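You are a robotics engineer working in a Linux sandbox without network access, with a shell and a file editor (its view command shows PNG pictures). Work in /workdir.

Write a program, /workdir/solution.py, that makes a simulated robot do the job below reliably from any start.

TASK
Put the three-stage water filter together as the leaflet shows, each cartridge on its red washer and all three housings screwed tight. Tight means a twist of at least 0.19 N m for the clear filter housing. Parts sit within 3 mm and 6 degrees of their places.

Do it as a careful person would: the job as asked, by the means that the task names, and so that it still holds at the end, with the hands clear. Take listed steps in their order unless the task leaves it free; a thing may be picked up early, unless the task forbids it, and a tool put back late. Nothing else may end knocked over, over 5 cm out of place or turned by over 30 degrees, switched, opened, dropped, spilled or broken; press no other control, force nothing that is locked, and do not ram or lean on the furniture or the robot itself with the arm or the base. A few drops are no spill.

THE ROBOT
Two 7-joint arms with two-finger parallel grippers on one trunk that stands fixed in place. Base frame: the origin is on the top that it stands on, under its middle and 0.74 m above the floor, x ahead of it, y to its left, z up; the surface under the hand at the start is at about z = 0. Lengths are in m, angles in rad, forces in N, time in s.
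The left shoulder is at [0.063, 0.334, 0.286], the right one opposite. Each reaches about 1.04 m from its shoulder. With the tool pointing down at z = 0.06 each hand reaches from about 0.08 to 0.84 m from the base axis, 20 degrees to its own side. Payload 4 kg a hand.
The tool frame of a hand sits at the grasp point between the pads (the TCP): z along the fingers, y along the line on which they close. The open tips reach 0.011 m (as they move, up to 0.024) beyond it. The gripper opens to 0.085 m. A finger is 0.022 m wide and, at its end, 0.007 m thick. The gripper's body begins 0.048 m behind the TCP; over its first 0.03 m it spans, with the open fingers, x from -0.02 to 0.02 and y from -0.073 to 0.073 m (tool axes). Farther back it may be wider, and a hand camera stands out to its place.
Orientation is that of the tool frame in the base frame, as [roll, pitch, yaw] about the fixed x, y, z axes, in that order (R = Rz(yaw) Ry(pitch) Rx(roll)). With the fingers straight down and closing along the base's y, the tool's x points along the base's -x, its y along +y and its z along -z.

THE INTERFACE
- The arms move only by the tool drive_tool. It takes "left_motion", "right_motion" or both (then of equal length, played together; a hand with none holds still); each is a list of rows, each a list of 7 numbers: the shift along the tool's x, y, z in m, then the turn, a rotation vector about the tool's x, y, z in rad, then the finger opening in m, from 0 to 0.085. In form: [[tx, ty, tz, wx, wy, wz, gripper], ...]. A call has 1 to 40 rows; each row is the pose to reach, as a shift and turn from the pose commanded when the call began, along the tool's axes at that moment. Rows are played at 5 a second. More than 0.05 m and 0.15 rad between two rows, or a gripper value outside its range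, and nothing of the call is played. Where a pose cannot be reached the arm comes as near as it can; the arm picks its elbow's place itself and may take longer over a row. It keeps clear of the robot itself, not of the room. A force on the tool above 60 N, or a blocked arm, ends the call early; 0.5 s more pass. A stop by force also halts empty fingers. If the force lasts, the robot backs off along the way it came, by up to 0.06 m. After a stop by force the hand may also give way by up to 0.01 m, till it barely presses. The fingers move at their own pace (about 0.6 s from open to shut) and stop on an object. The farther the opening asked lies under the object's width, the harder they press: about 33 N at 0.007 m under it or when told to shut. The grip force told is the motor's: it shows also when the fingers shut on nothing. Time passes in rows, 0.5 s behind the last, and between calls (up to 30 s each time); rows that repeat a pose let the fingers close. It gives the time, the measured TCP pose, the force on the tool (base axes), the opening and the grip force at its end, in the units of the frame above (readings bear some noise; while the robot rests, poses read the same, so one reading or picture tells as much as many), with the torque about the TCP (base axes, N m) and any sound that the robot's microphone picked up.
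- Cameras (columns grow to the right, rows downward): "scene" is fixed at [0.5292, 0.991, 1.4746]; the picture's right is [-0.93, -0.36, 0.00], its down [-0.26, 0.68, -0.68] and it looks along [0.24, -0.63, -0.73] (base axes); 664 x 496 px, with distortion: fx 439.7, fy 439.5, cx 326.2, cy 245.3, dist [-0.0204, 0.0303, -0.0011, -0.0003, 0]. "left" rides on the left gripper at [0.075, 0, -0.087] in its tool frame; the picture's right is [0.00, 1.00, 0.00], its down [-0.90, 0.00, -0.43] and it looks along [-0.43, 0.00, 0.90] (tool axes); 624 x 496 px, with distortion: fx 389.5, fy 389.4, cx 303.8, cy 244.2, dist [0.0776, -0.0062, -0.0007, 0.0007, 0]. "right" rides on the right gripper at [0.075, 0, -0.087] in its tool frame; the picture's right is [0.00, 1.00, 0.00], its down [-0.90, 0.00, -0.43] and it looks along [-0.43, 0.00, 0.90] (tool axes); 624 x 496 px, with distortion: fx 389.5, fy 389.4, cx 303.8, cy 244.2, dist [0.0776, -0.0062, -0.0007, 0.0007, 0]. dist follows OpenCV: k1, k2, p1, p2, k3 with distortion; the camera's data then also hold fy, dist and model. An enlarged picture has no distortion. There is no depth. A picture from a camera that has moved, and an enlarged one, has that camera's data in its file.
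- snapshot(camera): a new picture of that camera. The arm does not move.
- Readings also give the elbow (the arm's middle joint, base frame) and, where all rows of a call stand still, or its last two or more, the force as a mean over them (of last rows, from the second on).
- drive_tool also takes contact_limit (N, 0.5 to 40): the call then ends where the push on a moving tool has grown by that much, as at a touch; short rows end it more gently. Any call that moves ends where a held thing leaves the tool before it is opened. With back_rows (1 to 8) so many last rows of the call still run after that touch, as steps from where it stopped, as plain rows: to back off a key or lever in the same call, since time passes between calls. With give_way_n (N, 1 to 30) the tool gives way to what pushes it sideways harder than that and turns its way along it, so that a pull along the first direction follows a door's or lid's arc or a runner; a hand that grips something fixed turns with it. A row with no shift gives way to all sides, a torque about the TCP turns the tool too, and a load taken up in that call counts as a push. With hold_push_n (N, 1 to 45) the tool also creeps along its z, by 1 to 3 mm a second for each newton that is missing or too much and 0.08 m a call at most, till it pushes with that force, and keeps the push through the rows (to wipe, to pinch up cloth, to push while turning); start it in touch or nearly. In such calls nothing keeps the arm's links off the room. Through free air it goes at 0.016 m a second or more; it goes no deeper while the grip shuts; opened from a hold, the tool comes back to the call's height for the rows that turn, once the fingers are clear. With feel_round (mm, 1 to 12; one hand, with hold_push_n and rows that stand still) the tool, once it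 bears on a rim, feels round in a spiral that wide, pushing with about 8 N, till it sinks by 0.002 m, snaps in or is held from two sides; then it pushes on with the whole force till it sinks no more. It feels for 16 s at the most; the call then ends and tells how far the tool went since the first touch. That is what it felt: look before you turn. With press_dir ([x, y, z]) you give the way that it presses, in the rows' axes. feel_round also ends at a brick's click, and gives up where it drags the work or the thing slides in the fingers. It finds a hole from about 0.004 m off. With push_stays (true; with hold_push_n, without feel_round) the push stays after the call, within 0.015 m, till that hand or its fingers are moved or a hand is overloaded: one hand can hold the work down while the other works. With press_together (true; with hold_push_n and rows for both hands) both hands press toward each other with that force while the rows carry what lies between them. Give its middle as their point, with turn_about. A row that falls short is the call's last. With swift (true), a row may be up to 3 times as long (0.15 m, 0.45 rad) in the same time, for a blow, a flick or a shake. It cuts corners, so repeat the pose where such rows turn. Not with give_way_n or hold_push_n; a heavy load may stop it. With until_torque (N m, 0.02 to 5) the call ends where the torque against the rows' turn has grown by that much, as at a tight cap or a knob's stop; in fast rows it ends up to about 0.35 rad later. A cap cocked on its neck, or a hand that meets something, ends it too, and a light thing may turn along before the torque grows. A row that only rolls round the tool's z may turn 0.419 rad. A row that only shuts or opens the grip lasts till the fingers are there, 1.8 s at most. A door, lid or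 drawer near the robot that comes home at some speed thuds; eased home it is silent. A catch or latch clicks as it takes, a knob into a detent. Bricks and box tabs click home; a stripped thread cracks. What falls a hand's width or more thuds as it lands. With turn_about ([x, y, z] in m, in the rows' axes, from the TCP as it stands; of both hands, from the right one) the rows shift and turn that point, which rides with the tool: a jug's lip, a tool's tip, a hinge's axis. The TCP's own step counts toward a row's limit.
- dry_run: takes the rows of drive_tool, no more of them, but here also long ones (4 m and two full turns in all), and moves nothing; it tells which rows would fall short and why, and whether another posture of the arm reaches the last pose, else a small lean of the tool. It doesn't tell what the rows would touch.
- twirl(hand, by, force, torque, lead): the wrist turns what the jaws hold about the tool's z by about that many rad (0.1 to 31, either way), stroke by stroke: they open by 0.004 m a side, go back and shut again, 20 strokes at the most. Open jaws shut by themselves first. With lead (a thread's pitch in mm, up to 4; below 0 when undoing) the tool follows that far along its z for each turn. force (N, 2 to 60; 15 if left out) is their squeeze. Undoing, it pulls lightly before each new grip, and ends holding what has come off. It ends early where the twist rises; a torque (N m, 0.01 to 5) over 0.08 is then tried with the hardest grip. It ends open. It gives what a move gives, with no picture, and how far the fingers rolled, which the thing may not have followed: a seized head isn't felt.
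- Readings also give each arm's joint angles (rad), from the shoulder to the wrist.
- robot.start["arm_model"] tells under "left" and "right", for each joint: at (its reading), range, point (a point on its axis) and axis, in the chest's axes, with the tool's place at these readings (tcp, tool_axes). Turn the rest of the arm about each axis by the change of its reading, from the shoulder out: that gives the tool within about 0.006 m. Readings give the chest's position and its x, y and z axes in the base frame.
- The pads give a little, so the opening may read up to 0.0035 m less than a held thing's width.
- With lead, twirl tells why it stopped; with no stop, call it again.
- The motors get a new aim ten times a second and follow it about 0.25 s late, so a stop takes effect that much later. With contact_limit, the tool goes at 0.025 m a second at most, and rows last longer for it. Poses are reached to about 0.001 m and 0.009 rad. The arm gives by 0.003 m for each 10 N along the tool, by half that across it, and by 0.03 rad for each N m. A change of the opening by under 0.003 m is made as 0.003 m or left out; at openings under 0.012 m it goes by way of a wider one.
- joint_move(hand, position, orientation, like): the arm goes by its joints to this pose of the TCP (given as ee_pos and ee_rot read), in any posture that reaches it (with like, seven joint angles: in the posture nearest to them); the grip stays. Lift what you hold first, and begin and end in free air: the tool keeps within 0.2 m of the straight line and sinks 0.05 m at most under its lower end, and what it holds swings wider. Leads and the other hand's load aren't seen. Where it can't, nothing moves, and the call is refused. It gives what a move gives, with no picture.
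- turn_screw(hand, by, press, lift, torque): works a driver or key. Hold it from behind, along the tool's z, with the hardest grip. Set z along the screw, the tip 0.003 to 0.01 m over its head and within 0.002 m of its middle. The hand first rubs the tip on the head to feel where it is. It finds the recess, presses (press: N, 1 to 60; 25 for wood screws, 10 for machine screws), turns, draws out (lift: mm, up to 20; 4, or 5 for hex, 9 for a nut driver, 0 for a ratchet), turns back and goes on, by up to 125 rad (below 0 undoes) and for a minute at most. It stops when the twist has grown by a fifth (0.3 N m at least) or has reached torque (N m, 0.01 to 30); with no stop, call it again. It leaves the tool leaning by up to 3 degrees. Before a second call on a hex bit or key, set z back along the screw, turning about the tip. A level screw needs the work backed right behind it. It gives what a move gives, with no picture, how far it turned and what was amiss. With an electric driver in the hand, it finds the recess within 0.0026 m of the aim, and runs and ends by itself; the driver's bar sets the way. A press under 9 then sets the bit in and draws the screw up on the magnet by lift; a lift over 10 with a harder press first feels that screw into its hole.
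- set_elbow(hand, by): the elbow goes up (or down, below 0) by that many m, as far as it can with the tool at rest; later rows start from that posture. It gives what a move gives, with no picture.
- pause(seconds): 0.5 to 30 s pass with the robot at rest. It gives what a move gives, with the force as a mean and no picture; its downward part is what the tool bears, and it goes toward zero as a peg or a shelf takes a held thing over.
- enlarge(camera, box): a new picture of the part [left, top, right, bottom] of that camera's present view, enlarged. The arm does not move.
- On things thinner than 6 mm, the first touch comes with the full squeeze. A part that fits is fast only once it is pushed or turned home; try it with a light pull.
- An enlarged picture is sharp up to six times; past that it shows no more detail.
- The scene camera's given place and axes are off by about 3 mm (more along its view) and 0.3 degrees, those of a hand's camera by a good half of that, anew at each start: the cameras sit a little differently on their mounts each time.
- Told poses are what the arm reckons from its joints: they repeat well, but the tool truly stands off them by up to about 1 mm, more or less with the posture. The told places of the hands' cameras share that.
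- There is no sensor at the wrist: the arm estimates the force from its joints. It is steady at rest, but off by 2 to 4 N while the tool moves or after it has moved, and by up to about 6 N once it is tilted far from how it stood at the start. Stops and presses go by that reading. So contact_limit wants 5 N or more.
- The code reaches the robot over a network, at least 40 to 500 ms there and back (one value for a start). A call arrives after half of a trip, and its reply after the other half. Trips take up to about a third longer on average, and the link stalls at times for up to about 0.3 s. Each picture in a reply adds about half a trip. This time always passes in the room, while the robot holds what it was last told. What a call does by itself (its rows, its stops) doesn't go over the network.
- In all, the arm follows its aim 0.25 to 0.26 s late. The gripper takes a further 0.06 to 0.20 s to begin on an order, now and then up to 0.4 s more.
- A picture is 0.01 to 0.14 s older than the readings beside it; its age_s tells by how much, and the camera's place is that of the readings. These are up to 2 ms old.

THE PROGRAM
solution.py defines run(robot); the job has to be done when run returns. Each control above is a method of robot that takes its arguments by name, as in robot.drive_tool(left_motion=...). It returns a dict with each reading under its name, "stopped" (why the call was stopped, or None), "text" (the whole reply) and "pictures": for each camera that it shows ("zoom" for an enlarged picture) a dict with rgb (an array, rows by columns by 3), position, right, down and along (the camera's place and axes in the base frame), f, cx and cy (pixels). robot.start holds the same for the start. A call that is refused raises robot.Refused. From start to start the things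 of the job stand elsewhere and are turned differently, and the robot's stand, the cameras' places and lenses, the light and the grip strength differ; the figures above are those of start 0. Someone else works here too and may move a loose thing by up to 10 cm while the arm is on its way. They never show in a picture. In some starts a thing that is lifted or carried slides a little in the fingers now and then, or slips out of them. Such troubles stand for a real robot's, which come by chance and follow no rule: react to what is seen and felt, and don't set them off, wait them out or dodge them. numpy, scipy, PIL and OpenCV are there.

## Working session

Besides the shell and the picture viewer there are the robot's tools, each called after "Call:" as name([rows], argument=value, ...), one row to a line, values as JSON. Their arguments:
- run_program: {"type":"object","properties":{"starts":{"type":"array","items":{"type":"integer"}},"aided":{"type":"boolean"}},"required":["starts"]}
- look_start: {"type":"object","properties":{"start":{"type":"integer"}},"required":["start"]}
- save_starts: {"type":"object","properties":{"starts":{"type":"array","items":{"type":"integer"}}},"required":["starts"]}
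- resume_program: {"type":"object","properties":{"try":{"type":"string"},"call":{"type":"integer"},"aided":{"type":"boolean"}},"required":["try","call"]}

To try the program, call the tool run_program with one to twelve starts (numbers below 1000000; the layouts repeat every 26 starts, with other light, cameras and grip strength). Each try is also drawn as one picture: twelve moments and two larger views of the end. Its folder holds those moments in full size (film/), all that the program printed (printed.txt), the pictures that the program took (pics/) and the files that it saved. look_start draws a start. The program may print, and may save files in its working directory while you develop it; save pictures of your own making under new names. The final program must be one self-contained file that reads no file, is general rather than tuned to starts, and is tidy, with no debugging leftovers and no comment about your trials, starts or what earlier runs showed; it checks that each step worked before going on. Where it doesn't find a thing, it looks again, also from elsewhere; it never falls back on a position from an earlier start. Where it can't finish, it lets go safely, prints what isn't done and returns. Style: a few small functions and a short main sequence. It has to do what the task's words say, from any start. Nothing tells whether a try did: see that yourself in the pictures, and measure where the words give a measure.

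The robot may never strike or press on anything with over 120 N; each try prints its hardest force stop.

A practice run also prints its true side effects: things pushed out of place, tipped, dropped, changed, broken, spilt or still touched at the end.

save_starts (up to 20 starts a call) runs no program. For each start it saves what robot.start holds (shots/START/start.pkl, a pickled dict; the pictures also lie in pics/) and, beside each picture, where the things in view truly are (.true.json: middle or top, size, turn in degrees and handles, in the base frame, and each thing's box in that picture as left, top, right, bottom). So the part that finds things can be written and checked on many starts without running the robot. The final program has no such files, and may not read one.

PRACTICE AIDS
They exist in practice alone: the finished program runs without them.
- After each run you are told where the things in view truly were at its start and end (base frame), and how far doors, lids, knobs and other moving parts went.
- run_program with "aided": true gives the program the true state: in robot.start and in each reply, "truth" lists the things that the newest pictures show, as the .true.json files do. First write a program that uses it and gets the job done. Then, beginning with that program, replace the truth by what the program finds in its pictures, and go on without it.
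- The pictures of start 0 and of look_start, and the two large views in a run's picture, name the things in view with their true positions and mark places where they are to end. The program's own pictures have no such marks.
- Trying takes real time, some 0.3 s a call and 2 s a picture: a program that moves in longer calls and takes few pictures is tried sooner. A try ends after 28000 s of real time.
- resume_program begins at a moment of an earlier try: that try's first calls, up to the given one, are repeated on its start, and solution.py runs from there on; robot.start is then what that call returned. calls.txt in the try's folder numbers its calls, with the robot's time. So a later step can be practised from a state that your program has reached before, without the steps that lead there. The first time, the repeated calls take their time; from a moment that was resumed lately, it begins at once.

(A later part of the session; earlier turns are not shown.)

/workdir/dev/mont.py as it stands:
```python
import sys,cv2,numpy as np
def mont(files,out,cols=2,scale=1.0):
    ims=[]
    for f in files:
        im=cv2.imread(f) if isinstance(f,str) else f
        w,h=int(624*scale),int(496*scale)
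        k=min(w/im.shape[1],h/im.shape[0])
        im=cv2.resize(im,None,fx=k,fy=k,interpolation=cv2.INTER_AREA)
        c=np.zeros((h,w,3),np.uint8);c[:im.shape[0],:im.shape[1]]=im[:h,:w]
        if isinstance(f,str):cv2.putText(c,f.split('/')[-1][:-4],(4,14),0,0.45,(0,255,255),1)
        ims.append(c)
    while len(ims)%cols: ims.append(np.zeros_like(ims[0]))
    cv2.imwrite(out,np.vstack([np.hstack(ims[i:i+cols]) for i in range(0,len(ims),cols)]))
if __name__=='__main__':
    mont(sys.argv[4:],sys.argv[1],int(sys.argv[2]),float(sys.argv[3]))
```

```bash
cd /workdir; sed -n 800,1130p solution.py
```

```text
            guess = Part(kind, foot, axes[:, 2])
            backward = kind in SIDES and (guess.middle - last.foot) @ guess.axis < 0
            guesses.append(Part(kind, foot + kind.height * guess.axis, -guess.axis) if backward else guess)
    return guesses


def find_part(views, kind, known):
    """The part of this kind that shows best: standing on its tray or else fallen near one of the known ones."""
    places = search(views, UPRIGHT[kind], grid(0.005, kind.rest), [np.eye(3)], 0.005, 5)
    seen = [at_rest(views, kind, place, 0.005) for place, _ in places]
    if all(part.score < CLEAR or not colour_fits(views, part) for part in seen):
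        seen += [anyhow(views, guess, 0.01) for last in known for guess in fallen_guesses(views, last)]
    seen = [part for part in seen if part.score > (FAINT if part.at_rest else FAIR)
            and colour_fits(views, part) and clearance(part.middle, REAR) > 0]
    if not seen:
        raise Trouble(f"a {kind.name} is not in sight")
    return max(seen, key=lambda part: part.score)


def read_bench(views, bench):
    """Finds the base, the leaflet and all loose parts; each is taken out of the pictures once it is found."""
    def blank(*things):
        for view, points in product(views, things):
            view.blank(points)

    views = [view.fresh() for view in views]
    bench.base, bench.leaflet = find_fixture(views, "base", bench.base), find_fixture(views, "leaflet", bench.leaflet)
    blank(placed(bench.leaflet, LEAFLET), *[bench.seated(*step).points(0.003) for step in bench.fitted])
    seen = {last: anyhow(views, last, 0.01) for last in bench.loose}
    loose = [part for part in seen.values() if part.score > CLEAR]
    blank(*[part.points(0.003) for part in loose])
    wanted = Counter(step[0] for step in STEPS if step not in bench.fitted) - Counter(part.kind for part in loose)
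    for kind in wanted.elements():
        if kind is HOUSING:
            blank(placed(bench.base, 1.03 * PLATE))
        loose.append(find_part(views, kind, [last for last in seen if last.kind is kind and seen[last] not in loose]))
        blank(loose[-1].points(0.003))
    bench.loose, bench.homes = loose, bench.homes or [replace(part) for part in loose]


def confirm(view, bench, part, tolerance):
    """Checks that a part shows on the base where it is supposed to, and corrects the base's place by it."""
    seen = examine([view], part, 0.006 * LEVEL)
    if seen.score < FAINT or np.linalg.norm(seen.foot - part.foot) > tolerance:
        raise Trouble(f"the {part.kind.name} is not in its place")
    bench.base[:2] += (seen.foot - part.foot)[:2]


# ---------------------------------------------------------------- the job

ATTEMPTS = 6
SPAN = 0.64  # how far to its side a hand may be when it first swings
NUDGE, TIGHT = 0.05, 0.3  # rad, N m; the twist asked for is 0.19 N m
LOOKOUTS = [(0.42, 0.15), (0.42, -0.15), (0.3, 0), (0.55, 0.2), (0.55, -0.2), (0.4, 0.4), (0.4, -0.4), (0.4, 0.6), (0.4, -0.6)]


def unexplored(arms, bench):
    """What the arms keep out of till the table has been looked at: all that is low, or far to one side."""
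    solids = REAR + [block([[0, 0, 1, 0.28]])]
    for arm in arms:
        in_use = (arm.link_points(arm.q) @ arm.outward).max() + 0.08
        past_base = 0 if bench.base is None else 0.5 + bench.base[1] * arm.outward[1]
        solids += beyond(max(0.355, in_use, past_base) * arm.outward, arm.outward)
    return solids


def look_round(arms, bench, place):
    """Pictures of the table from high over a place, with the wrist turned to four sides."""
    arm, solids, views = arms[int(place[1] < 0)], bench.solids() if bench.homes else unexplored(arms, bench), []
    stance = best_stance(arm, [(np.array([max(place[0], 0.25), place[1], 0.39]), downward(0))], solids, arm.q)
    if stance:
        rolls = np.sort((stance.q[6] + YAWS[::6] + np.pi) % (2 * np.pi) - np.pi).clip(-2.9, 2.9)[::1 if arm.q[6] < 0 else -1]
        postures = np.column_stack([np.tile(stance.q[:6], (4, 1)), rolls])
    if not stance or gaps(arm, postures, solids).min() < 0.005:
        raise Trouble("there is no room to look from")
    make_room(arm, [stance.q], solids)
    arm.grip(WIDE)
    for q in postures:
        travel(arm, q, solids)
        views.append(arm.look())
    arm.camera.calibrate(views)
    return views


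def survey(arms, bench):
    """Looks over the middle of the table and past both ends of the base, and from more places while something is missing."""
    views, first = [], LOOKOUTS[:2] if abs(arms[0].p[1]) < abs(arms[1].p[1]) else LOOKOUTS[1::-1]
    for places in [first] + [[place] for place in LOOKOUTS[2:]]:
        try:
            for place in places:
                views += look_round(arms, bench, place)
            bench.base = find_fixture(views, "base", bench.base)
            for end in placed(bench.base, np.outer([-0.3, 0.3], X))[:, :2]:
                if all(np.linalg.norm(view.p[:2] - end) > 0.2 for view in views):
                    with suppress(Trouble):
                        views += look_round(arms, bench, end)
            return read_bench(views, bench)
        except Trouble as trouble:
            print(f"Looking again: {trouble}.")
    raise Trouble("not all parts are found")


def glide(arm, p, axes=None):
    stopped = arm.slide(p, axes)
    if stopped:
        raise Trouble(f"the {arm.side} hand was stopped ({stopped})")


def lower(arm, p):
    """Lowers the hand till it is there or touches something; gives the height that it fell short by."""
    arm.slide(p, step=0.004, contact_limit=8)
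    return arm.p[2] - p[2]


def approach(bench, plan):
    """Brings the open hand just over the part; gives the pose for gripping it, or None if it lies otherwise than planned."""
    arm, part, kind = plan.arm, plan.part, plan.part.kind
    planned, views = replace(part), []
    make_room(arm, [plan.pick.q, plan.put.q], bench.solids())
    arm.grip(2 * kind.radius + kind.play)
    travel(arm, plan.pick.q, bench.solids())
    for shift in (0.01, 0.005):
        views.append(arm.look())
        seen = anyhow(views, part, shift)
        if seen.score > (FAIR if part.lying else FAINT):
            part.foot, part.axis = seen.foot, seen.axis
        elif not part.lying:
            raise Trouble(f"the {kind.name} is no longer where it was")
        if np.linalg.norm(part.middle - planned.middle) > 0.012 or part.axis @ planned.axis < 0.98 or planned.at_rest > part.at_rest:
            return None
        p, axes = planned.carry(plan.pick.p, plan.pick.axes, part)
        rise = part.points()[:, 2].max() + 0.012 - (p + finger_points(arm.opening) @ axes.T)[:, 2].min()
        glide(arm, p + rise * UP, axes)
    return p


def pick(arm, bench, part, p):
    kind = part.kind
    short = lower(arm, p)
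    if short > (0.003 if part.at_rest or kind is WASHER else 0.008):
        tips = [arm.p + arm.axes @ [0, side * (arm.opening / 2 + 0.005), tip_reach(arm.opening)] for side in (-1, 1)]
        bench.bumps += [cylinder(tip * [1, 1, 0], tip + 0.005 * UP, 0.008) for tip in tips]
        raise Trouble(f"the fingers do not get round the {kind.name}")
    if short > 0.001 and not part.at_rest:
        glide(arm, arm.p + 0.002 * UP)
    arm.grip(2 * kind.radius - 0.012)
    if not arm.holds(kind):
        raise Trouble(f"the fingers missed the {kind.name}")
    arm.hold(part)


def gauge(arm, view):
    """Measures how far the held part has slid and swung in the fingers."""
    held, kind = arm.held(), arm.load.kind
    if kind is WASHER:
        seen = examine([view], held, [0.005 * UP])
    else:
        shifts, swing = [0.012 * UP, 0.004 * np.cross(arm.axes[:, 1], UP)], [0.06 * arm.axes[:, 1]]
        seen = examine([view], replace(held, foot=held.foot - 0.004 * UP), shifts, swing, -arm.load.foot @ arm.load.axis)
    if seen.score > (FAINT if kind is WASHER else FAIR):
        arm.hold(seen)


def put(arm, part, target):
    """Sets the held part down, feeling for the way in if it catches on something, and lets go."""
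    def caught(margin=0.0):
        return arm.holds(kind) and arm.held().middle[2] > target.middle[2] + snag + margin

    kind = part.kind
    snag = kind.snag if target.foot[2] > BASE_TOP else 0.009
    p, axes = arm.held().carry(arm.p, arm.axes, target)
    for rise in (kind.entry, kind.entry - 0.003):
        glide(arm, p + rise * UP, axes)
    lower(arm, p - 0.005 * UP)
    if caught():
        gauge(arm, arm.look())
    if caught():
        arm.drive([[0] * 6 + [arm.opening]] * 3, hold_push_n=10, feel_round=4, press_dir=(-UP @ arm.axes).tolist())
    if caught(0.004):
        raise Trouble(f"the {kind.name} does not go into its place")
    arm.grip(2 * kind.radius + kind.play)
    arm.load, part.foot, part.axis = None, target.foot, target.axis
    glide(arm, arm.p + 0.09 * UP)


def deliver(bench, plan, stage):
    """Takes the held part to a stage, or with none to its target; if that fails, it goes back to where it came from."""
    arm, part, kind = plan.arm, plan.part, plan.part.kind
    try:
        glide(arm, arm.p + LIFT * UP)
        travel(arm, plan.put.q, bench.solids(part))
        if stage is not None:
            glide(arm, plan.put.p + past_camera(kind, plan.put.axes)[-1], plan.put.axes)
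        view = arm.look()
        gauge(arm, view)
        if stage is not None:
            confirm(view, bench, bench.stack(stage)[-1], 0.012)
        put(arm, part, plan.target if stage is None else bench.seated(kind, stage))
    except Trouble:
        if arm.holds(kind):
            arm.slide(arm.p + max(arm.forward(plan.put.q)[2][0, 2] - arm.p[2], 0) * UP)
            travel(arm, plan.pick.q, bench.solids(part))
            gauge(arm, arm.look())
            put(arm, part, part)
        elif arm.load:
            part.foot, part.axis = arm.held().foot, arm.held().axis
        raise


def fit(arms, bench, kind, stage):
    """Puts a part of this kind on a socket, unless one has slipped into place there."""
    for _ in range(ATTEMPTS):
        seat = bench.seated(kind, stage)
        plan = plan_fit(arms, bench, seat)
        p = approach(bench, plan)
        if p is None:
            continue
        if np.linalg.norm(plan.part.foot - seat.foot) < 0.005:
            glide(plan.arm, p + 0.09 * UP)
        else:
            pick(plan.arm, bench, plan.part, p)
            deliver(bench, plan, stage if plan.target is seat else None)
            if plan.target is not seat:
                continue
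        confirm(plan.arm.look(), bench, plan.part, 0.004)
        bench.loose.remove(plan.part)
        bench.fitted.append((kind, stage))
        bench.bumps.clear()
        return
    raise Trouble(f"the {kind.name} does not get to its socket")


def tighten(arm, down, sweep, least):
    """Nudges the housing on, by `least` and then till it resists; gives whether it did within the hand's sweep."""
    def nudge():
        arm.spin(NUDGE, down)
        return arm.twist

    unloaded, twists = np.mean([nudge() for _ in range(4)]), []
    arm.grip(2 * HOUSING.radius - 0.012)
    for angle in np.arange(NUDGE, sweep - 4 * NUDGE, NUDGE):
        twists.append(nudge() - unloaded)
        if angle > least and sum(twists[-4:]) > 4 * TIGHT:
            return True
    return False


def wind(arm, bench, stage, axes, sweep):
    """Screws the housing between the open fingers down, stroke by stroke; gives whether it came tight."""
    for _ in range(int(THREAD / sweep) + ATTEMPTS):
        rest = THREAD - bench.turned[stage]
        if rest > 0.5:
            arm.grip(2 * HOUSING.radius - 0.012)
            arm.spin(min(sweep, rest - 0.3), -axes[2], until_torque=0.6)
        tight = rest <= 0.5 and tighten(arm, -axes[2], sweep, rest)
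        arm.grip(STROKE_OPENING)
        angle = -Rotation.from_matrix(arm.axes @ axes.T).as_rotvec()[2]
        bench.turned[stage] += angle if rest > 0.5 else angle - 4 * NUDGE
        if tight:
            return True
        arm.spin(-angle, -axes[2])
    return False


def screw(arms, bench, stage):
    arm, sweep, stance = plan_strokes(arms, bench, bench.seated(HOUSING, stage))
    make_room(arm, [stance.q], bench.solids())
    arm.grip(STROKE_OPENING)
    travel(arm, stance.q, bench.solids())
    view = arm.look()
    for kind in (HOUSING, STEPS[3 + stage][0]):
        confirm(view, bench, bench.seated(kind, stage), 0.012)
    p = bench.seated(HOUSING, stage).grasp_place(downward(0), HOUSING.depth)
    glide(arm, p + 0.04 * UP, stance.axes)
    if lower(arm, p) > 0.003:
        raise Trouble("the fingers do not get round the housing")
    if not wind(arm, bench, stage, stance.axes, sweep):
        raise Trouble("the housing does not come tight")
    bench.tight.append(stage)
    glide(arm, arm.p + 0.07 * UP)


def draw_in(arms):
    """Brings a hand that is far out to the side straight in, since a swing from there could sweep along a wall."""
    for arm in arms:
        if arm.p @ arm.outward > SPAN:
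            glide(arm, arm.p + (SPAN - arm.p @ arm.outward) * arm.outward)


def withdraw(arms):
    """Lets go of what a hand still holds, once it stands on something, and raises both hands."""
    for arm in arms:
        if arm.load and arm.holds(arm.load.kind):
            lower(arm, arm.p - arm.held().points()[:, 2].min() * UP)
        if arm.load or arm.width - arm.opening > 0.003:
            arm.grip(min(arm.opening + 0.03, WIDE))
        arm.load = None
        arm.slide(arm.p + max(0.33 - arm.p[2], 0) * UP)


def persist(step, arms, bench, *details):
    """Does a step; after any trouble the robot draws back, looks at the table anew and tries again."""
    for _ in range(ATTEMPTS - 1):
        try:
            return step(arms, bench, *details)
        except Trouble as trouble:
            print(f"Trying again: {trouble}.")
            withdraw(arms)
            survey(arms, bench)
    step(arms, bench, *details)


def run(robot):
    arms, bench = [Arm(robot, "left"), Arm(robot, "right")], Bench()
    arms[0].other, arms[1].other = arms[::-1]
    try:
        draw_in(arms)
        withdraw(arms)
        survey(arms, bench)
        for kind, stage in STEPS:
            persist(fit, arms, bench, kind, stage)
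            if kind is HOUSING:
                persist(screw, arms, bench, stage)
        print("The filter is assembled.")
    except (Trouble, robot.Refused) as trouble:
        undone = [f"fitting the {kind.name} of stage {stage + 1}" for kind, stage in STEPS if (kind, stage) not in bench.fitted]
        undone += [f"tightening stage {stage + 1}" for stage in range(3) if stage not in bench.tight]
        print(f"Giving up: {trouble}. Not done: {', '.join(undone)}.")
    withdraw(arms)
```

Call:
run_program(starts=[118,119,120,121,122,123,124,125,126,127,128,129], aided=false)

```text
start 118: the program ran to its end; ended at 844 s after 453 calls; force stops 0; side effects: none; picture: runs/036_start118/film.png
truly, at the start (base frame, m): water filter base middle [0.213, -0.194, 0.106], turned -81.0 degrees; red sealing washer middle [0.132, 0.185, 0.016], turned -90.0 degrees; red sealing washer middle [0.132, 0.115, 0.016], turned -90.0 degrees; red sealing washer middle [0.132, 0.045, 0.016], turned -90.0 degrees; white sediment cartridge middle [0.225, 0.115, 0.054], turned -90.0 degrees; black carbon cartridge middle [0.225, 0.045, 0.054], turned -90.0 degrees; orange resin cartridge middle [0.225, 0.185, 0.054], turned -90.0 degrees; clear filter housing middle [0.135, -0.433, 0.065], turned -90.0 degrees; clear filter housing middle [0.225, -0.495, 0.065], turned -90.0 degrees; clear filter housing middle [0.135, -0.557, 0.065], turned -90.0 degrees; housing tray middle [0.18, -0.495, 0.007], turned -90.0 degrees; water filter leaflet middle [0.523, -0.172, 0.133], turned -92.0 degrees; rack crank middle [0.3, 0.39, 0.492], turned to 0.0 degrees (shut 0.0, open 1080.0)
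truly, at the end (base frame, m): water filter base middle [0.214, -0.194, 0.106], turned -82.0 degrees; red sealing washer middle [0.209, -0.169, 0.055], turned 180.0 degrees; red sealing washer middle [0.197, -0.085, 0.055], turned -145.0 degrees; white sediment cartridge middle [0.198, -0.084, 0.107], turned -89.0 degrees; black carbon cartridge middle [0.209, -0.169, 0.107], turned -60.0 degrees; orange resin cartridge middle [0.223, -0.253, 0.107], turned 30.0 degrees; clear filter housing middle [0.222, -0.253, 0.101], turned 34.0 degrees; clear filter housing middle [0.21, -0.169, 0.101], turned -3.0 degrees; clear filter housing middle [0.197, -0.085, 0.101], turned 44.0 degrees; cartridge tray middle [0.18, 0.115, 0.01], turned -90.0 degrees; housing tray middle [0.18, -0.495, 0.007], turned -90.0 degrees
truly, parts that move: rack crank turns from 0 (shut) to 1080 (open) degrees: 0 at the start, 0 to 0 on the way, 0 at the end
Trying again: the right hand was stopped (stopped in row 4 (right hand): the held thing left the tool; the commanded pose is now the measured one).
The filter is assembled.

start 119: the program ran to its end; ended at 783 s after 410 calls; force stops 0; side effects: none; picture: runs/036_start119/film.png
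truly, at the start (base frame, m): water filter base middle [0.195, -0.202, 0.106], turned -88.0 degrees; red sealing washer middle [0.143, 0.191, 0.016], turned -90.0 degrees; red sealing washer middle [0.142, 0.121, 0.016], turned -90.0 degrees; red sealing washer middle [0.142, 0.051, 0.016], turned -90.0 degrees; white sediment cartridge middle [0.235, 0.12, 0.054], turned -90.0 degrees; black carbon cartridge middle [0.235, 0.05, 0.054], turned -90.0 degrees; orange resin cartridge middle [0.236, 0.19, 0.054], turned -90.0 degrees; clear filter housing middle [0.214, -0.45, 0.065], turned -112.0 degrees; clear filter housing middle [0.274, -0.541, 0.065], turned -112.0 degrees; clear filter housing middle [0.167, -0.565, 0.065], turned -112.0 degrees; housing tray middle [0.232, -0.524, 0.007], turned -112.0 degrees; water filter leaflet middle [0.524, -0.246, 0.133], turned -84.0 degrees
truly, at the end (base frame, m): water filter base middle [0.196, -0.202, 0.106], turned -88.0 degrees; red sealing washer middle [0.198, -0.262, 0.055], turned 89.0 degrees; red sealing washer middle [0.195, -0.178, 0.055], turned 178.0 degrees; red sealing washer middle [0.192, -0.093, 0.055], turned -179.0 degrees; white sediment cartridge middle [0.193, -0.093, 0.107], turned -90.0 degrees; black carbon cartridge middle [0.195, -0.178, 0.107], turned -91.0 degrees; orange resin cartridge middle [0.198, -0.263, 0.107], turned 30.0 degrees; clear filter housing middle [0.197, -0.262, 0.101], turned -54.0 degrees; clear filter housing middle [0.195, -0.178, 0.101], turned -18.0 degrees; clear filter housing middle [0.193, -0.093, 0.101], turned 8.0 degrees; cartridge tray middle [0.19, 0.12, 0.01], turned -90.0 degrees; housing tray middle [0.232, -0.524, 0.007], turned -112.0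 degrees; water filter leaflet middle [0.524, -0.246, 0.133], turned -84.0 degrees
The filter is assembled.

start 120: the program ran to its end; ended at 682 s after 405 calls; force stops 0; side effects: none; picture: runs/036_start120/film.png
truly, at the start (base frame, m): water filter base middle [0.206, -0.204, 0.106], turned -86.0 degrees; red sealing washer middle [0.157, 0.041, 0.016], turned -91.0 degrees; white sediment cartridge middle [0.251, 0.11, 0.054], turned -91.0 degrees; black carbon cartridge middle [0.25, 0.04, 0.054], turned -91.0 degrees; orange resin cartridge middle [0.251, 0.18, 0.054], turned -91.0 degrees; clear filter housing middle [0.172, -0.459, 0.065], turned -99.0 degrees; clear filter housing middle [0.251, -0.534, 0.065], turned -99.0 degrees; clear filter housing middle [0.153, -0.582, 0.065], turned -99.0 degrees; water filter leaflet middle [0.488, -0.153, 0.133], turned -91.0 degrees; housing tray middle [0.207, -0.527, 0.007], turned -99.0 degrees; cartridge tray middle [0.206, 0.111, 0.01], turned -91.0 degrees
truly, at the end (base frame, m): water filter base middle [0.208, -0.203, 0.106], turned -87.0 degrees; red sealing washer middle [0.212, -0.263, 0.055], turned 80.0 degrees; red sealing washer middle [0.206, -0.178, 0.055], turned 133.0 degrees; red sealing washer middle [0.202, -0.093, 0.055], turned -91.0 degrees; white sediment cartridge middle [0.202, -0.093, 0.107], turned -91.0 degrees; black carbon cartridge middle [0.206, -0.177, 0.107], turned -16.0 degrees; orange resin cartridge middle [0.211, -0.263, 0.107], turned 29.0 degrees; clear filter housing middle [0.211, -0.263, 0.101], turned -8.0 degrees; clear filter housing middle [0.207, -0.178, 0.101], turned -21.0 degrees; clear filter housing middle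 [0.202, -0.093, 0.101], turned 30.0 degrees; water filter leaflet middle [0.488, -0.153, 0.133], turned -91.0 degrees; cartridge tray middle [0.206, 0.111, 0.01], turned -91.0 degrees; housing tray middle [0.207, -0.527, 0.007], turned -99.0 degrees
truly, parts that move: rack crank turns from 0 (shut) to 1080 (open) degrees: 0 at the start, 0 to 0 on the way, 0 at the end
The filter is assembled.

start 121: the program ran to its end; ended at 994 s after 506 calls; force stops 0; side effects: none; picture: runs/036_start121/film.png
truly, at the start (base frame, m): water filter base middle [0.214, -0.192, 0.106], turned -97.0 degrees; red sealing washer middle [0.147, 0.19, 0.016], turned -91.0 degrees; red sealing washer middle [0.146, 0.12, 0.016], turned -91.0 degrees; red sealing washer middle [0.144, 0.05, 0.016], turned -91.0 degrees; white sediment cartridge middle [0.239, 0.119, 0.054], turned -91.0 degrees; black carbon cartridge middle [0.237, 0.049, 0.054], turned -91.0 degrees; orange resin cartridge middle [0.24, 0.189, 0.054], turned -91.0 degrees; clear filter housing middle [0.179, -0.424, 0.065], turned -89.0 degrees; clear filter housing middle [0.27, -0.484, 0.065], turned -89.0 degrees; clear filter housing middle [0.181, -0.548, 0.065], turned -89.0 degrees; water filter leaflet middle [0.506, -0.233, 0.133], turned -100.0 degrees; housing tray middle [0.225, -0.485, 0.007], turned -89.0 degrees
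truly, at the end (base frame, m): water filter base middle [0.214, -0.192, 0.106], turned -97.0 degrees; red sealing washer middle [0.208, -0.251, 0.055], turned 117.0 degrees; red sealing washer middle [0.218, -0.167, 0.055], turned 166.0 degrees; white sediment cartridge middle [0.227, -0.083, 0.107], turned 179.0 degrees; black carbon cartridge middle [0.218, -0.167, 0.107], turned -91.0 degrees; orange resin cartridge middle [0.207, -0.252, 0.107], turned 14.0 degrees; clear filter housing middle [0.207, -0.252, 0.101], turned 17.0 degrees; clear filter housing middle [0.227, -0.083, 0.101], turned 164.0 degrees; clear filter housing middle [0.217, -0.167, 0.101], turned 16.0 degrees; cartridge tray middle [0.194, 0.12, 0.01], turned -91.0 degrees; water filter leaflet middle [0.506, -0.233, 0.133], turned -100.0 degrees
Trying again: the right hand was stopped (stopped in row 4 (right hand): the held thing left the tool; the commanded pose is now the measured one).
Trying again: the right hand was stopped (stopped in row 5 (right hand): the held thing left the tool; the commanded pose is now the measured one).
The filter is assembled.

start 122: the program ran to its end; ended at 701 s after 407 calls; force stops 0; side effects: none; picture: runs/036_start122/film.png
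truly, at the start (base frame, m): water filter base middle [0.212, 0.193, 0.106], turned -91.0 degrees; red sealing washer middle [0.18, 0.586, 0.016], turned -97.0 degrees; red sealing washer middle [0.171, 0.516, 0.016], turned -97.0 degrees; red sealing washer middle [0.162, 0.447, 0.016], turned -97.0 degrees; white sediment cartridge middle [0.263, 0.504, 0.054], turned -97.0 degrees; black carbon cartridge middle [0.254, 0.435, 0.054], turned -97.0 degrees; orange resin cartridge middle [0.272, 0.574, 0.054], turned -97.0 degrees; clear filter housing middle [0.147, -0.051, 0.065], turned -91.0 degrees; clear filter housing middle [0.235, -0.115, 0.065], turned -91.0 degrees; clear filter housing middle [0.144, -0.175, 0.065], turned -91.0 degrees; rack crank middle [0.3, 0.79, 0.492], turned to 0.0 degrees (shut 0.0, open 1080.0); water filter leaflet middle [0.498, 0.18, 0.133], turned -78.0 degrees; cartridge tray middle [0.218, 0.51, 0.01], turned -97.0 degrees; housing tray middle [0.19, -0.114, 0.007], turned -91.0 degrees
truly, at the end (base frame, m): water filter base middle [0.213, 0.192, 0.106], turned -91.0 degrees; red sealing washer middle [0.213, 0.132, 0.055], turned -81.0 degrees; red sealing washer middle [0.214, 0.217, 0.055], turned 144.0 degrees; white sediment cartridge middle [0.216, 0.303, 0.107], turned 158.0 degrees; black carbon cartridge middle [0.214, 0.216, 0.107], turned -128.0 degrees; orange resin cartridge middle [0.213, 0.133, 0.107], turned 142.0 degrees; clear filter housing middle [0.212, 0.132, 0.101], turned -105.0 degrees; clear filter housing middle [0.214, 0.217, 0.101], turned 134.0 degrees; clear filter housing middle [0.215, 0.302, 0.101], turned 147.0 degrees; cartridge tray middle [0.218, 0.51, 0.01], turned -97.0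 degrees; water filter leaflet middle [0.498, 0.18, 0.133], turned -78.0 degrees
truly, parts that move: rack crank turns from 0 (shut) to 1080 (open) degrees: 0 at the start, 0 to 0 on the way, 0 at the end
The filter is assembled.

start 123: the program ran to its end; ended at 697 s after 406 calls; force stops 0; side effects: none; picture: runs/036_start123/film.png
truly, at the start (base frame, m): water filter base middle [0.212, 0.218, 0.106], turned -92.0 degrees; red sealing washer middle [0.174, 0.586, 0.016], turned -93.0 degrees; red sealing washer middle [0.171, 0.516, 0.016], turned -93.0 degrees; red sealing washer middle [0.168, 0.446, 0.016], turned -93.0 degrees; white sediment cartridge middle [0.264, 0.512, 0.054], turned -93.0 degrees; black carbon cartridge middle [0.261, 0.442, 0.054], turned -93.0 degrees; orange resin cartridge middle [0.267, 0.582, 0.054], turned -93.0 degrees; clear filter housing middle [0.184, -0.06, 0.065], turned -96.0 degrees; clear filter housing middle [0.266, -0.132, 0.065], turned -96.0 degrees; clear filter housing middle [0.17, -0.184, 0.065], turned -96.0 degrees; rack crank middle [0.3, 0.79, 0.492], turned to 0.0 degrees (shut 0.0, open 1080.0); cartridge tray middle [0.219, 0.514, 0.01], turned -93.0 degrees; water filter leaflet middle [0.505, 0.32, 0.133], turned -94.0 degrees; housing tray middle [0.222, -0.127, 0.007], turned -96.0 degrees
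truly, at the end (base frame, m): water filter base middle [0.212, 0.219, 0.106], turned -92.0 degrees; red sealing washer middle [0.211, 0.159, 0.055], turned 131.0 degrees; red sealing washer middle [0.214, 0.244, 0.055], turned 145.0 degrees; red sealing washer middle [0.216, 0.328, 0.055], turned 178.0 degrees; white sediment cartridge middle [0.216, 0.329, 0.107], turned -167.0 degrees; black carbon cartridge middle [0.214, 0.244, 0.107], turned -153.0 degrees; orange resin cartridge middle [0.211, 0.159, 0.107], turned 148.0 degrees; clear filter housing middle [0.211, 0.159, 0.101], turned 23.0 degrees; clear filter housing middle [0.213, 0.244, 0.101], turned 114.0 degrees; clear filter housing middle [0.216, 0.329, 0.101], turned 129.0 degrees; cartridge tray middle [0.219, 0.514, 0.01], turned -93.0 degrees; water filter leaflet middle [0.505, 0.32, 0.133], turned -94.0 degrees
truly, parts that move: rack crank turns from 0 (shut) to 1080 (open) degrees: 0 at the start, 0 to 0 on the way, 0 at the end
The filter is assembled.

start 124: the program ran to its end; ended at 696 s after 405 calls; force stops 0; side effects: none; picture: runs/036_start124/film.png
truly, at the start (base frame, m): clear filter housing middle [0.152, -0.563, 0.065], turned -96.0 degrees; water filter leaflet middle [0.518, -0.296, 0.133], turned -86.0 degrees; housing tray middle [0.203, -0.506, 0.007], turned -96.0 degrees; rack crank middle [0.3, 0.39, 0.492], turned to 0.0 degrees (shut 0.0, open 1080.0)
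truly, at the end (base frame, m): water filter base middle [0.218, -0.209, 0.106], turned -90.0 degrees; red sealing washer middle [0.217, -0.268, 0.055], turned 91.0 degrees; red sealing washer middle [0.219, -0.184, 0.055], turned 61.0 degrees; red sealing washer middle [0.22, -0.099, 0.055], turned -104.0 degrees; white sediment cartridge middle [0.22, -0.1, 0.107], turned -27.0 degrees; black carbon cartridge middle [0.219, -0.184, 0.107], turned -88.0 degrees; orange resin cartridge middle [0.217, -0.269, 0.107], turned 17.0 degrees; clear filter housing middle [0.218, -0.269, 0.101], turned -5.0 degrees; clear filter housing middle [0.219, -0.184, 0.101], turned -6.0 degrees; clear filter housing middle [0.219, -0.099, 0.101], turned 24.0 degrees; water filter leaflet middle [0.518, -0.296, 0.133], turned -86.0 degrees; cartridge tray middle [0.215, 0.118, 0.01], turned -88.0 degrees
truly, parts that move: rack crank turns from 0 (shut) to 1080 (open) degrees: 0 at the start, 0 to 0 on the way, 0 at the end
The filter is assembled.

start 125: the program ran to its end; ended at 1377 s after 693 calls; force stops 0; side effects: none; picture: runs/036_start125/film.png
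truly, at the start (base frame, m): water filter base middle [0.23, 0.217, 0.106], turned -102.0 degrees; red sealing washer middle [0.161, 0.591, 0.016], turned -91.0 degrees; red sealing washer middle [0.16, 0.521, 0.016], turned -91.0 degrees; red sealing washer middle [0.159, 0.451, 0.016], turned -91.0 degrees; white sediment cartridge middle [0.253, 0.519, 0.054], turned -91.0 degrees; black carbon cartridge middle [0.252, 0.449, 0.054], turned -91.0 degrees; orange resin cartridge middle [0.254, 0.589, 0.054], turned -91.0 degrees; clear filter housing middle [0.135, -0.033, 0.065], turned -90.0 degrees; clear filter housing middle [0.225, -0.095, 0.065], turned -90.0 degrees; clear filter housing middle [0.135, -0.157, 0.065], turned -90.0 degrees; rack crank middle [0.3, 0.79, 0.492], turned to 0.0 degrees (shut 0.0, open 1080.0); water filter leaflet middle [0.471, 0.274, 0.133], turned -102.0 degrees; housing tray middle [0.18, -0.095, 0.007], turned -90.0 degrees; cartridge tray middle [0.208, 0.52, 0.01], turned -91.0 degrees
truly, at the end (base frame, m): water filter base middle [0.23, 0.217, 0.106], turned -102.0 degrees; red sealing washer middle [0.236, 0.241, 0.055], turned 132.0 degrees; red sealing washer middle [0.253, 0.324, 0.055], turned 164.0 degrees; white sediment cartridge middle [0.339, 0.308, 0.02], turned 166.0 degrees; black carbon cartridge middle [0.235, 0.241, 0.107], turned -151.0 degrees; orange resin cartridge middle [0.217, 0.159, 0.107], turned 149.0 degrees; clear filter housing middle [0.217, 0.158, 0.101], turned 16.0 degrees; clear filter housing middle [0.235, 0.242, 0.101], turned 66.0 degrees; clear filter housing middle [0.137, -0.16, 0.065], turned -94.0 degrees; rack crank middle [0.3, 0.79, 0.492], turned to 0.0 degrees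 (shut 0.0, open 1080.0); housing tray middle [0.18, -0.095, 0.007], turned -90.0 degrees; cartridge tray middle [0.208, 0.52, 0.01], turned -91.0 degrees
truly, parts that move: rack crank turns from 0 (shut) to 1080 (open) degrees: 0 at the start, 0 to 0 on the way, 0 at the end
Trying again: the white cartridge is not in its place.
Trying again: the white cartridge is not in its place.
Trying again: the white cartridge is not in its place.
Trying again: the white cartridge is not in its place.
Trying again: the white cartridge is not in its place.
Giving up: the white cartridge is not in its place. Not done: fitting the housing of stage 1, tightening stage 1.

start 126: the program ran to its end; ended at 666 s after 402 calls; force stops 0; side effects: none; picture: runs/036_start126/film.png
truly, at the start (base frame, m): water filter base middle [0.233, -0.183, 0.106], turned -93.0 degrees; red sealing washer middle [0.154, 0.19, 0.016], turned -90.0 degrees; red sealing washer middle [0.153, 0.12, 0.016], turned -90.0 degrees; red sealing washer middle [0.153, 0.05, 0.016], turned -90.0 degrees; white sediment cartridge middle [0.246, 0.119, 0.054], turned -90.0 degrees; black carbon cartridge middle [0.246, 0.049, 0.054], turned -90.0 degrees; orange resin cartridge middle [0.247, 0.189, 0.054], turned -90.0 degrees; clear filter housing middle [0.185, -0.469, 0.065], turned -77.0 degrees; clear filter housing middle [0.287, -0.509, 0.065], turned -77.0 degrees; clear filter housing middle [0.213, -0.59, 0.065], turned -77.0 degrees; water filter leaflet middle [0.488, -0.071, 0.133], turned -103.0 degrees; housing tray middle [0.243, -0.519, 0.007], turned -77.0 degrees
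truly, at the end (base frame, m): water filter base middle [0.231, -0.182, 0.106], turned -93.0 degrees; red sealing washer middle [0.229, -0.242, 0.055], turned 118.0 degrees; red sealing washer middle [0.233, -0.157, 0.055], turned 167.0 degrees; red sealing washer middle [0.237, -0.073, 0.055], turned -89.0 degrees; white sediment cartridge middle [0.236, -0.072, 0.107], turned -164.0 degrees; black carbon cartridge middle [0.233, -0.157, 0.107], turned -71.0 degrees; orange resin cartridge middle [0.229, -0.242, 0.107], turned 16.0 degrees; clear filter housing middle [0.229, -0.242, 0.101], turned 32.0 degrees; clear filter housing middle [0.233, -0.157, 0.101], turned -1.0 degrees; clear filter housing middle [0.237, -0.072, 0.101], turned 36.0 degrees; rack crank middle [0.3, 0.39, 0.492], turned to 0.0 degrees (shut 0.0, open 1080.0); water filter leaflet middle [0.488, -0.071, 0.133], turned -103.0 degrees; cartridge tray middle [0.201, 0.119, 0.01], turned -90.0 degrees
truly, parts that move: rack crank turns from 0 (shut) to 1080 (open) degrees: 0 at the start, 0 to 0 on the way, 0 at the end
The filter is assembled.

start 127: the program ran to its end; ended at 725 s after 400 calls; force stops 0; side effects: none; picture: runs/036_start127/film.png
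truly, at the start (base frame, m): water filter base middle [0.199, -0.18, 0.106], turned -90.0 degrees; clear filter housing middle [0.135, -0.433, 0.065], turned -90.0 degrees; clear filter housing middle [0.225, -0.495, 0.065], turned -90.0 degrees; clear filter housing middle [0.135, -0.557, 0.065], turned -90.0 degrees; housing tray middle [0.18, -0.495, 0.007], turned -90.0 degrees; water filter leaflet middle [0.5, -0.284, 0.133], turned -87.0 degrees
truly, at the end (base frame, m): water filter base middle [0.199, -0.179, 0.106], turned -89.0 degrees; red sealing washer middle [0.199, -0.238, 0.055], turned 75.0 degrees; red sealing washer middle [0.199, -0.153, 0.055], turned 165.0 degrees; red sealing washer middle [0.197, -0.068, 0.055], turned -164.0 degrees; white sediment cartridge middle [0.196, -0.069, 0.107], turned -90.0 degrees; black carbon cartridge middle [0.199, -0.153, 0.107], turned -74.0 degrees; orange resin cartridge middle [0.199, -0.238, 0.107], turned 31.0 degrees; clear filter housing middle [0.199, -0.239, 0.101], turned 31.0 degrees; clear filter housing middle [0.198, -0.154, 0.101], turned 0.0 degrees; clear filter housing middle [0.197, -0.069, 0.101], turned 45.0 degrees; cartridge tray middle [0.18, 0.115, 0.01], turned -90.0 degrees; water filter leaflet middle [0.5, -0.284, 0.133], turned -87.0 degrees
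The filter is assembled.

start 128: the program ran to its end; ended at 791 s after 466 calls; force stops 0; side effects: none; picture: runs/036_start128/film.png
truly, at the start (base frame, m): water filter base middle [0.193, -0.172, 0.106], turned -91.0 degrees; red sealing washer middle [0.132, 0.115, 0.016], turned -90.0 degrees; red sealing washer middle [0.132, 0.045, 0.016], turned -90.0 degrees; white sediment cartridge middle [0.225, 0.115, 0.054], turned -90.0 degrees; orange resin cartridge middle [0.225, 0.185, 0.054], turned -90.0 degrees; clear filter housing middle [0.196, -0.446, 0.065], turned -102.0 degrees; clear filter housing middle [0.272, -0.526, 0.065], turned -102.0 degrees; clear filter housing middle [0.171, -0.568, 0.065], turned -102.0 degrees; water filter leaflet middle [0.487, -0.194, 0.133], turned -88.0 degrees; rack crank middle [0.3, 0.39, 0.492], turned to 0.0 degrees (shut 0.0, open 1080.0); housing tray middle [0.228, -0.516, 0.007], turned -102.0 degrees
truly, at the end (base frame, m): water filter base middle [0.192, -0.172, 0.106], turned -90.0 degrees; red sealing washer middle [0.192, -0.232, 0.055], turned 70.0 degrees; red sealing washer middle [0.192, -0.146, 0.055], turned 179.0 degrees; white sediment cartridge middle [0.193, -0.062, 0.107], turned -90.0 degrees; black carbon cartridge middle [0.192, -0.146, 0.107], turned -65.0 degrees; orange resin cartridge middle [0.192, -0.232, 0.107], turned 31.0 degrees; clear filter housing middle [0.191, -0.232, 0.101], turned 4.0 degrees; clear filter housing middle [0.192, -0.147, 0.101], turned -40.0 degrees; clear filter housing middle [0.193, -0.062, 0.101], turned 17.0 degrees; rack crank middle [0.3, 0.39, 0.492], turned to 0.0 degrees (shut 0.0, open 1080.0);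 cartridge tray middle [0.18, 0.115, 0.01], turned -90.0 degrees; water filter leaflet middle [0.487, -0.194, 0.133], turned -88.0 degrees
truly, parts that move: rack crank turns from 0 (shut) to 1080 (open) degrees: 0 at the start, 0 to 0 on the way, 0 at the end
Trying again: the right hand was stopped (stopped in row 5 (right hand): the held thing left the tool; the commanded pose is now the measured one).
The filter is assembled.

start 129: the program ran to its end; ended at 825 s after 426 calls; force stops 0; side effects: none; picture: runs/036_start129/film.png
truly, at the start (base frame, m): water filter base middle [0.2, -0.192, 0.106], turned -91.0 degrees; red sealing washer middle [0.193, 0.192, 0.016], turned -90.0 degrees; red sealing washer middle [0.192, 0.122, 0.016], turned -90.0 degrees; red sealing washer middle [0.192, 0.052, 0.016], turned -90.0 degrees; white sediment cartridge middle [0.285, 0.121, 0.054], turned -90.0 degrees; black carbon cartridge middle [0.285, 0.051, 0.054], turned -90.0 degrees; orange resin cartridge middle [0.286, 0.191, 0.054], turned -90.0 degrees; clear filter housing middle [0.178, -0.459, 0.065], turned -92.0 degrees; clear filter housing middle [0.266, -0.524, 0.065], turned -92.0 degrees; clear filter housing middle [0.173, -0.583, 0.065], turned -92.0 degrees; water filter leaflet middle [0.484, -0.303, 0.133], turned -92.0 degrees; housing tray middle [0.221, -0.523, 0.007], turned -92.0 degrees; cartridge tray middle [0.24, 0.122, 0.01], turned -90.0 degrees; rack crank middle [0.3, 0.39, 0.492], turned to 0.0 degrees (shut 0.0, open 1080.0)
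truly, at the end (base frame, m): water filter base middle [0.202, -0.192, 0.106], turned -91.0 degrees; red sealing washer middle [0.201, -0.251, 0.055], turned 73.0 degrees; red sealing washer middle [0.202, -0.168, 0.055], turned -167.0 degrees; red sealing washer middle [0.205, -0.083, 0.055], turned -90.0 degrees; white sediment cartridge middle [0.205, -0.082, 0.107], turned -31.0 degrees; black carbon cartridge middle [0.203, -0.167, 0.107], turned -91.0 degrees; orange resin cartridge middle [0.201, -0.252, 0.107], turned 14.0 degrees; clear filter housing middle [0.201, -0.252, 0.101], turned -4.0 degrees; clear filter housing middle [0.202, -0.167, 0.101], turned -3.0 degrees; clear filter housing middle [0.204, -0.082, 0.101], turned 27.0 degrees; water filter leaflet middle [0.484, -0.303, 0.133], turned -92.0 degrees; cartridge tray middle [0.24, 0.122, 0.01], turned -90.0 degrees
truly, parts that move: rack crank turns from 0 (shut) to 1080 (open) degrees: 0 at the start, 0 to 0 on the way, 0 at the end
The filter is assembled.
```

View /workdir/runs/036_start125/film.png

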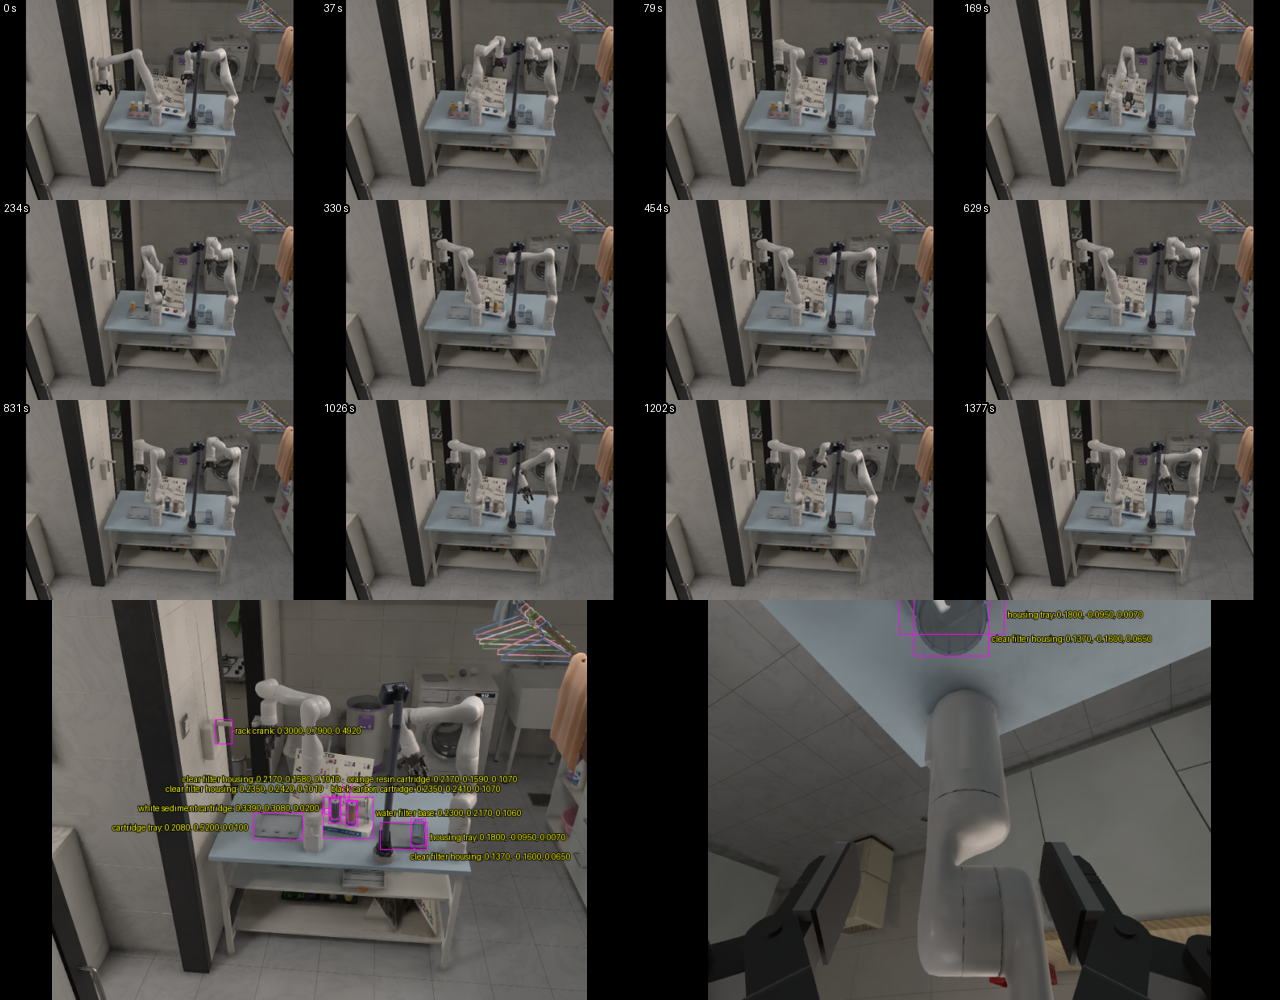

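```bash
cd /workdir/runs/036_start125; ls; ls pics | head -150 | tr '\n' ' '; wc -l calls.txt; head -c 1500 calls.txt; ls film
```

```text
calls.txt
film
film.png
pics
printed.txt
solution.py
000_left.json 000_left.png 000_right.json 000_right.png 000_scene.json 000_scene.png 007_right.json 007_right.png 010_right.json 010_right.png 013_right.json 013_right.png 016_right.json 016_right.png 022_left.json 022_left.png 025_left.json 025_left.png 028_left.json 028_left.png 031_left.json 031_left.png 036_left.json 036_left.png 039_left.json 039_left.png 042_left.json 042_left.png 045_left.json 045_left.png 052_left.json 052_left.png 054_left.json 054_left.png 063_left.json 063_left.png 070_left.json 070_left.png 075_left.json 075_left.png 077_left.json 077_left.png 088_left.json 088_left.png 095_left.json 095_left.png 102_left.json 102_left.png 104_left.json 104_left.png 115_left.json 115_left.png 121_left.json 121_left.png 126_left.json 126_left.png 128_left.json 128_left.png 137_left.json 137_left.png 141_left.json 141_left.png 145_left.json 145_left.png 150_left.json 150_left.png 152_left.json 152_left.png 162_left.json 162_left.png 168_left.json 168_left.png 173_left.json 173_left.png 175_left.json 175_left.png 185_left.json 185_left.png 191_left.json 191_left.png 199_right.json 199_right.png 201_right.json 201_right.png 212_right.json 212_right.png 219_right.json 219_right.png 222_right.json 222_right.png 293_right.json 293_right.png 295_right.json 295_right.png 305_right.json 305_right.png 311_right.json 311_right.png 314_right.json 314_right.png 371_right.json 371_right.png 373_right.json 373_right.png 383_right.json 383_right.png 388_right.json 388_right.png 400_right.json 400_right.png 402_right.json 402_right.png 404_right.json 404_right.png 407_right.json 407_right.png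 411_left.json 411_left.png 413_left.json 413_left.png 415_left.json 415_left.png 417_left.json 417_left.png 420_left.json 420_left.png 423_left.json 423_left.png 425_left.json 425_left.png 427_left.json 427_left.png 430_right.json 430_right.png 432_right.json 432_right.png 434_right.json 434_right.png 436_right.json 436_right.png 443_right.json 443_right.png 445_right.json 445_right.png 454_right.json 454_right.png 460_right.json 460_right.png 471_right.json 471_right.png 693 calls.txt
1 1.8 s drive_tool
2 2.8 s drive_tool
3 3.8 s drive_tool
4 4.6 s drive_tool
5 7.2 s joint_move
6 7.3 s snapshot
7 12.6 s joint_move
8 12.7 s snapshot
9 18.2 s joint_move
10 18.3 s snapshot
11 23.6 s joint_move
12 23.7 s snapshot
13 24.7 s drive_tool
14 26.2 s joint_move
15 28.9 s joint_move
16 31.6 s joint_move
17 31.7 s snapshot
18 37.1 s joint_move
19 37.2 s snapshot
20 42.6 s joint_move
21 42.7 s snapshot
22 48.3 s joint_move
23 48.4 s snapshot
24 58.1 s drive_tool
25 60.3 s joint_move
26 62.4 s joint_move
27 62.5 s snapshot
28 67.9 s joint_move
29 68.0 s snapshot
30 73.4 s joint_move
31 73.5 s snapshot
32 78.9 s joint_move
33 79.0 s snapshot
34 79.9 s drive_tool
35 111.1 s drive_tool
36 115.1 s joint_move
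37 119.1 s joint_move
38 119.2 s snapshot
39 120.8 s drive_tool
40 120.9 s snapshot
41 121.8 s drive_tool
42 123.6 s drive_tool
43 124.8 s drive_tool
44 126.5 s drive_tool
45 129.1 s joint_move
46 131.5 s joint_move
47 132.5 s drive_tool
48 132.6 s snapshot
49 133.5 s drive_tool
50 134.3 s drive_tool
51 136.8 s drive_tool
52 137.8 s drive_tool
53 139.0 s drive_tool
54 139.1 s snapshot
55 141.6 s drive_tool
56 144.3 s joint_move
57 147.2 s joint_move
58 147.2 s snapshot
59 148.8 s drive_tool
60 148.9 s snapshot
61 149.8 s drive_tool
62 151.6 s drive_tool
63 152.8 s drive_tool
64 154.2 s drive_tool
65 157.2 s joint_move
66 159.7 s joint_move
67 161.8 s joint_move
68 162.9 s drive_tool
69 163.0 s snapshot
70 163.9 s drive_tool
71 164.7 s drive_tool
72 167.1 s drive_tool
73 00_0s.png
01_37s.png
02_79s.png
03_169s.png
04_234s.png
05_330s.png
06_454s.png
07_629s.png
08_831s.png
09_1026s.png
10_1202s.png
11_1377s.png
```

```bash
cd /workdir/runs/036_start125/pics; python3 /workdir/dev/mont.py /tmp/m1.png 4 0.55 126_left.png 128_left.png 137_left.png 141_left.png 145_left.png 162_left.png 168_left.png 185_left.png 191_left.png 212_right.png 219_right.png 222_right.png; sed -n 92,135p ../calls.txt | tr '\n' ';'
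```

```text
92 199.5 s snapshot;93 200.6 s drive_tool;94 201.4 s drive_tool;95 203.9 s drive_tool;96 204.9 s drive_tool;97 206.2 s drive_tool;98 206.3 s snapshot;99 209.1 s drive_tool;100 211.8 s joint_move;101 214.4 s joint_move;102 214.6 s snapshot;103 216.1 s drive_tool;104 216.2 s snapshot;105 217.2 s drive_tool;106 220.0 s drive_tool;107 221.2 s drive_tool;108 222.9 s drive_tool;109 224.5 s joint_move;110 227.6 s joint_move;111 228.7 s drive_tool;112 228.8 s snapshot;113 229.9 s drive_tool;114 230.7 s drive_tool;115 232.7 s drive_tool;116 232.8 s snapshot;117 234.1 s drive_tool;118 235.3 s drive_tool;119 235.4 s snapshot;120 238.3 s drive_tool;121 243.3 s joint_move;122 248.2 s joint_move;123 248.3 s snapshot;124 249.7 s drive_tool;125 249.8 s snapshot;126 250.8 s drive_tool;127 253.6 s drive_tool;128 254.6 s drive_tool;129 256.0 s drive_tool;130 258.0 s joint_move;131 260.7 s joint_move;132 262.1 s joint_move;133 263.1 s drive_tool;134 263.2 s snapshot;135 264.1 s drive_tool;
```

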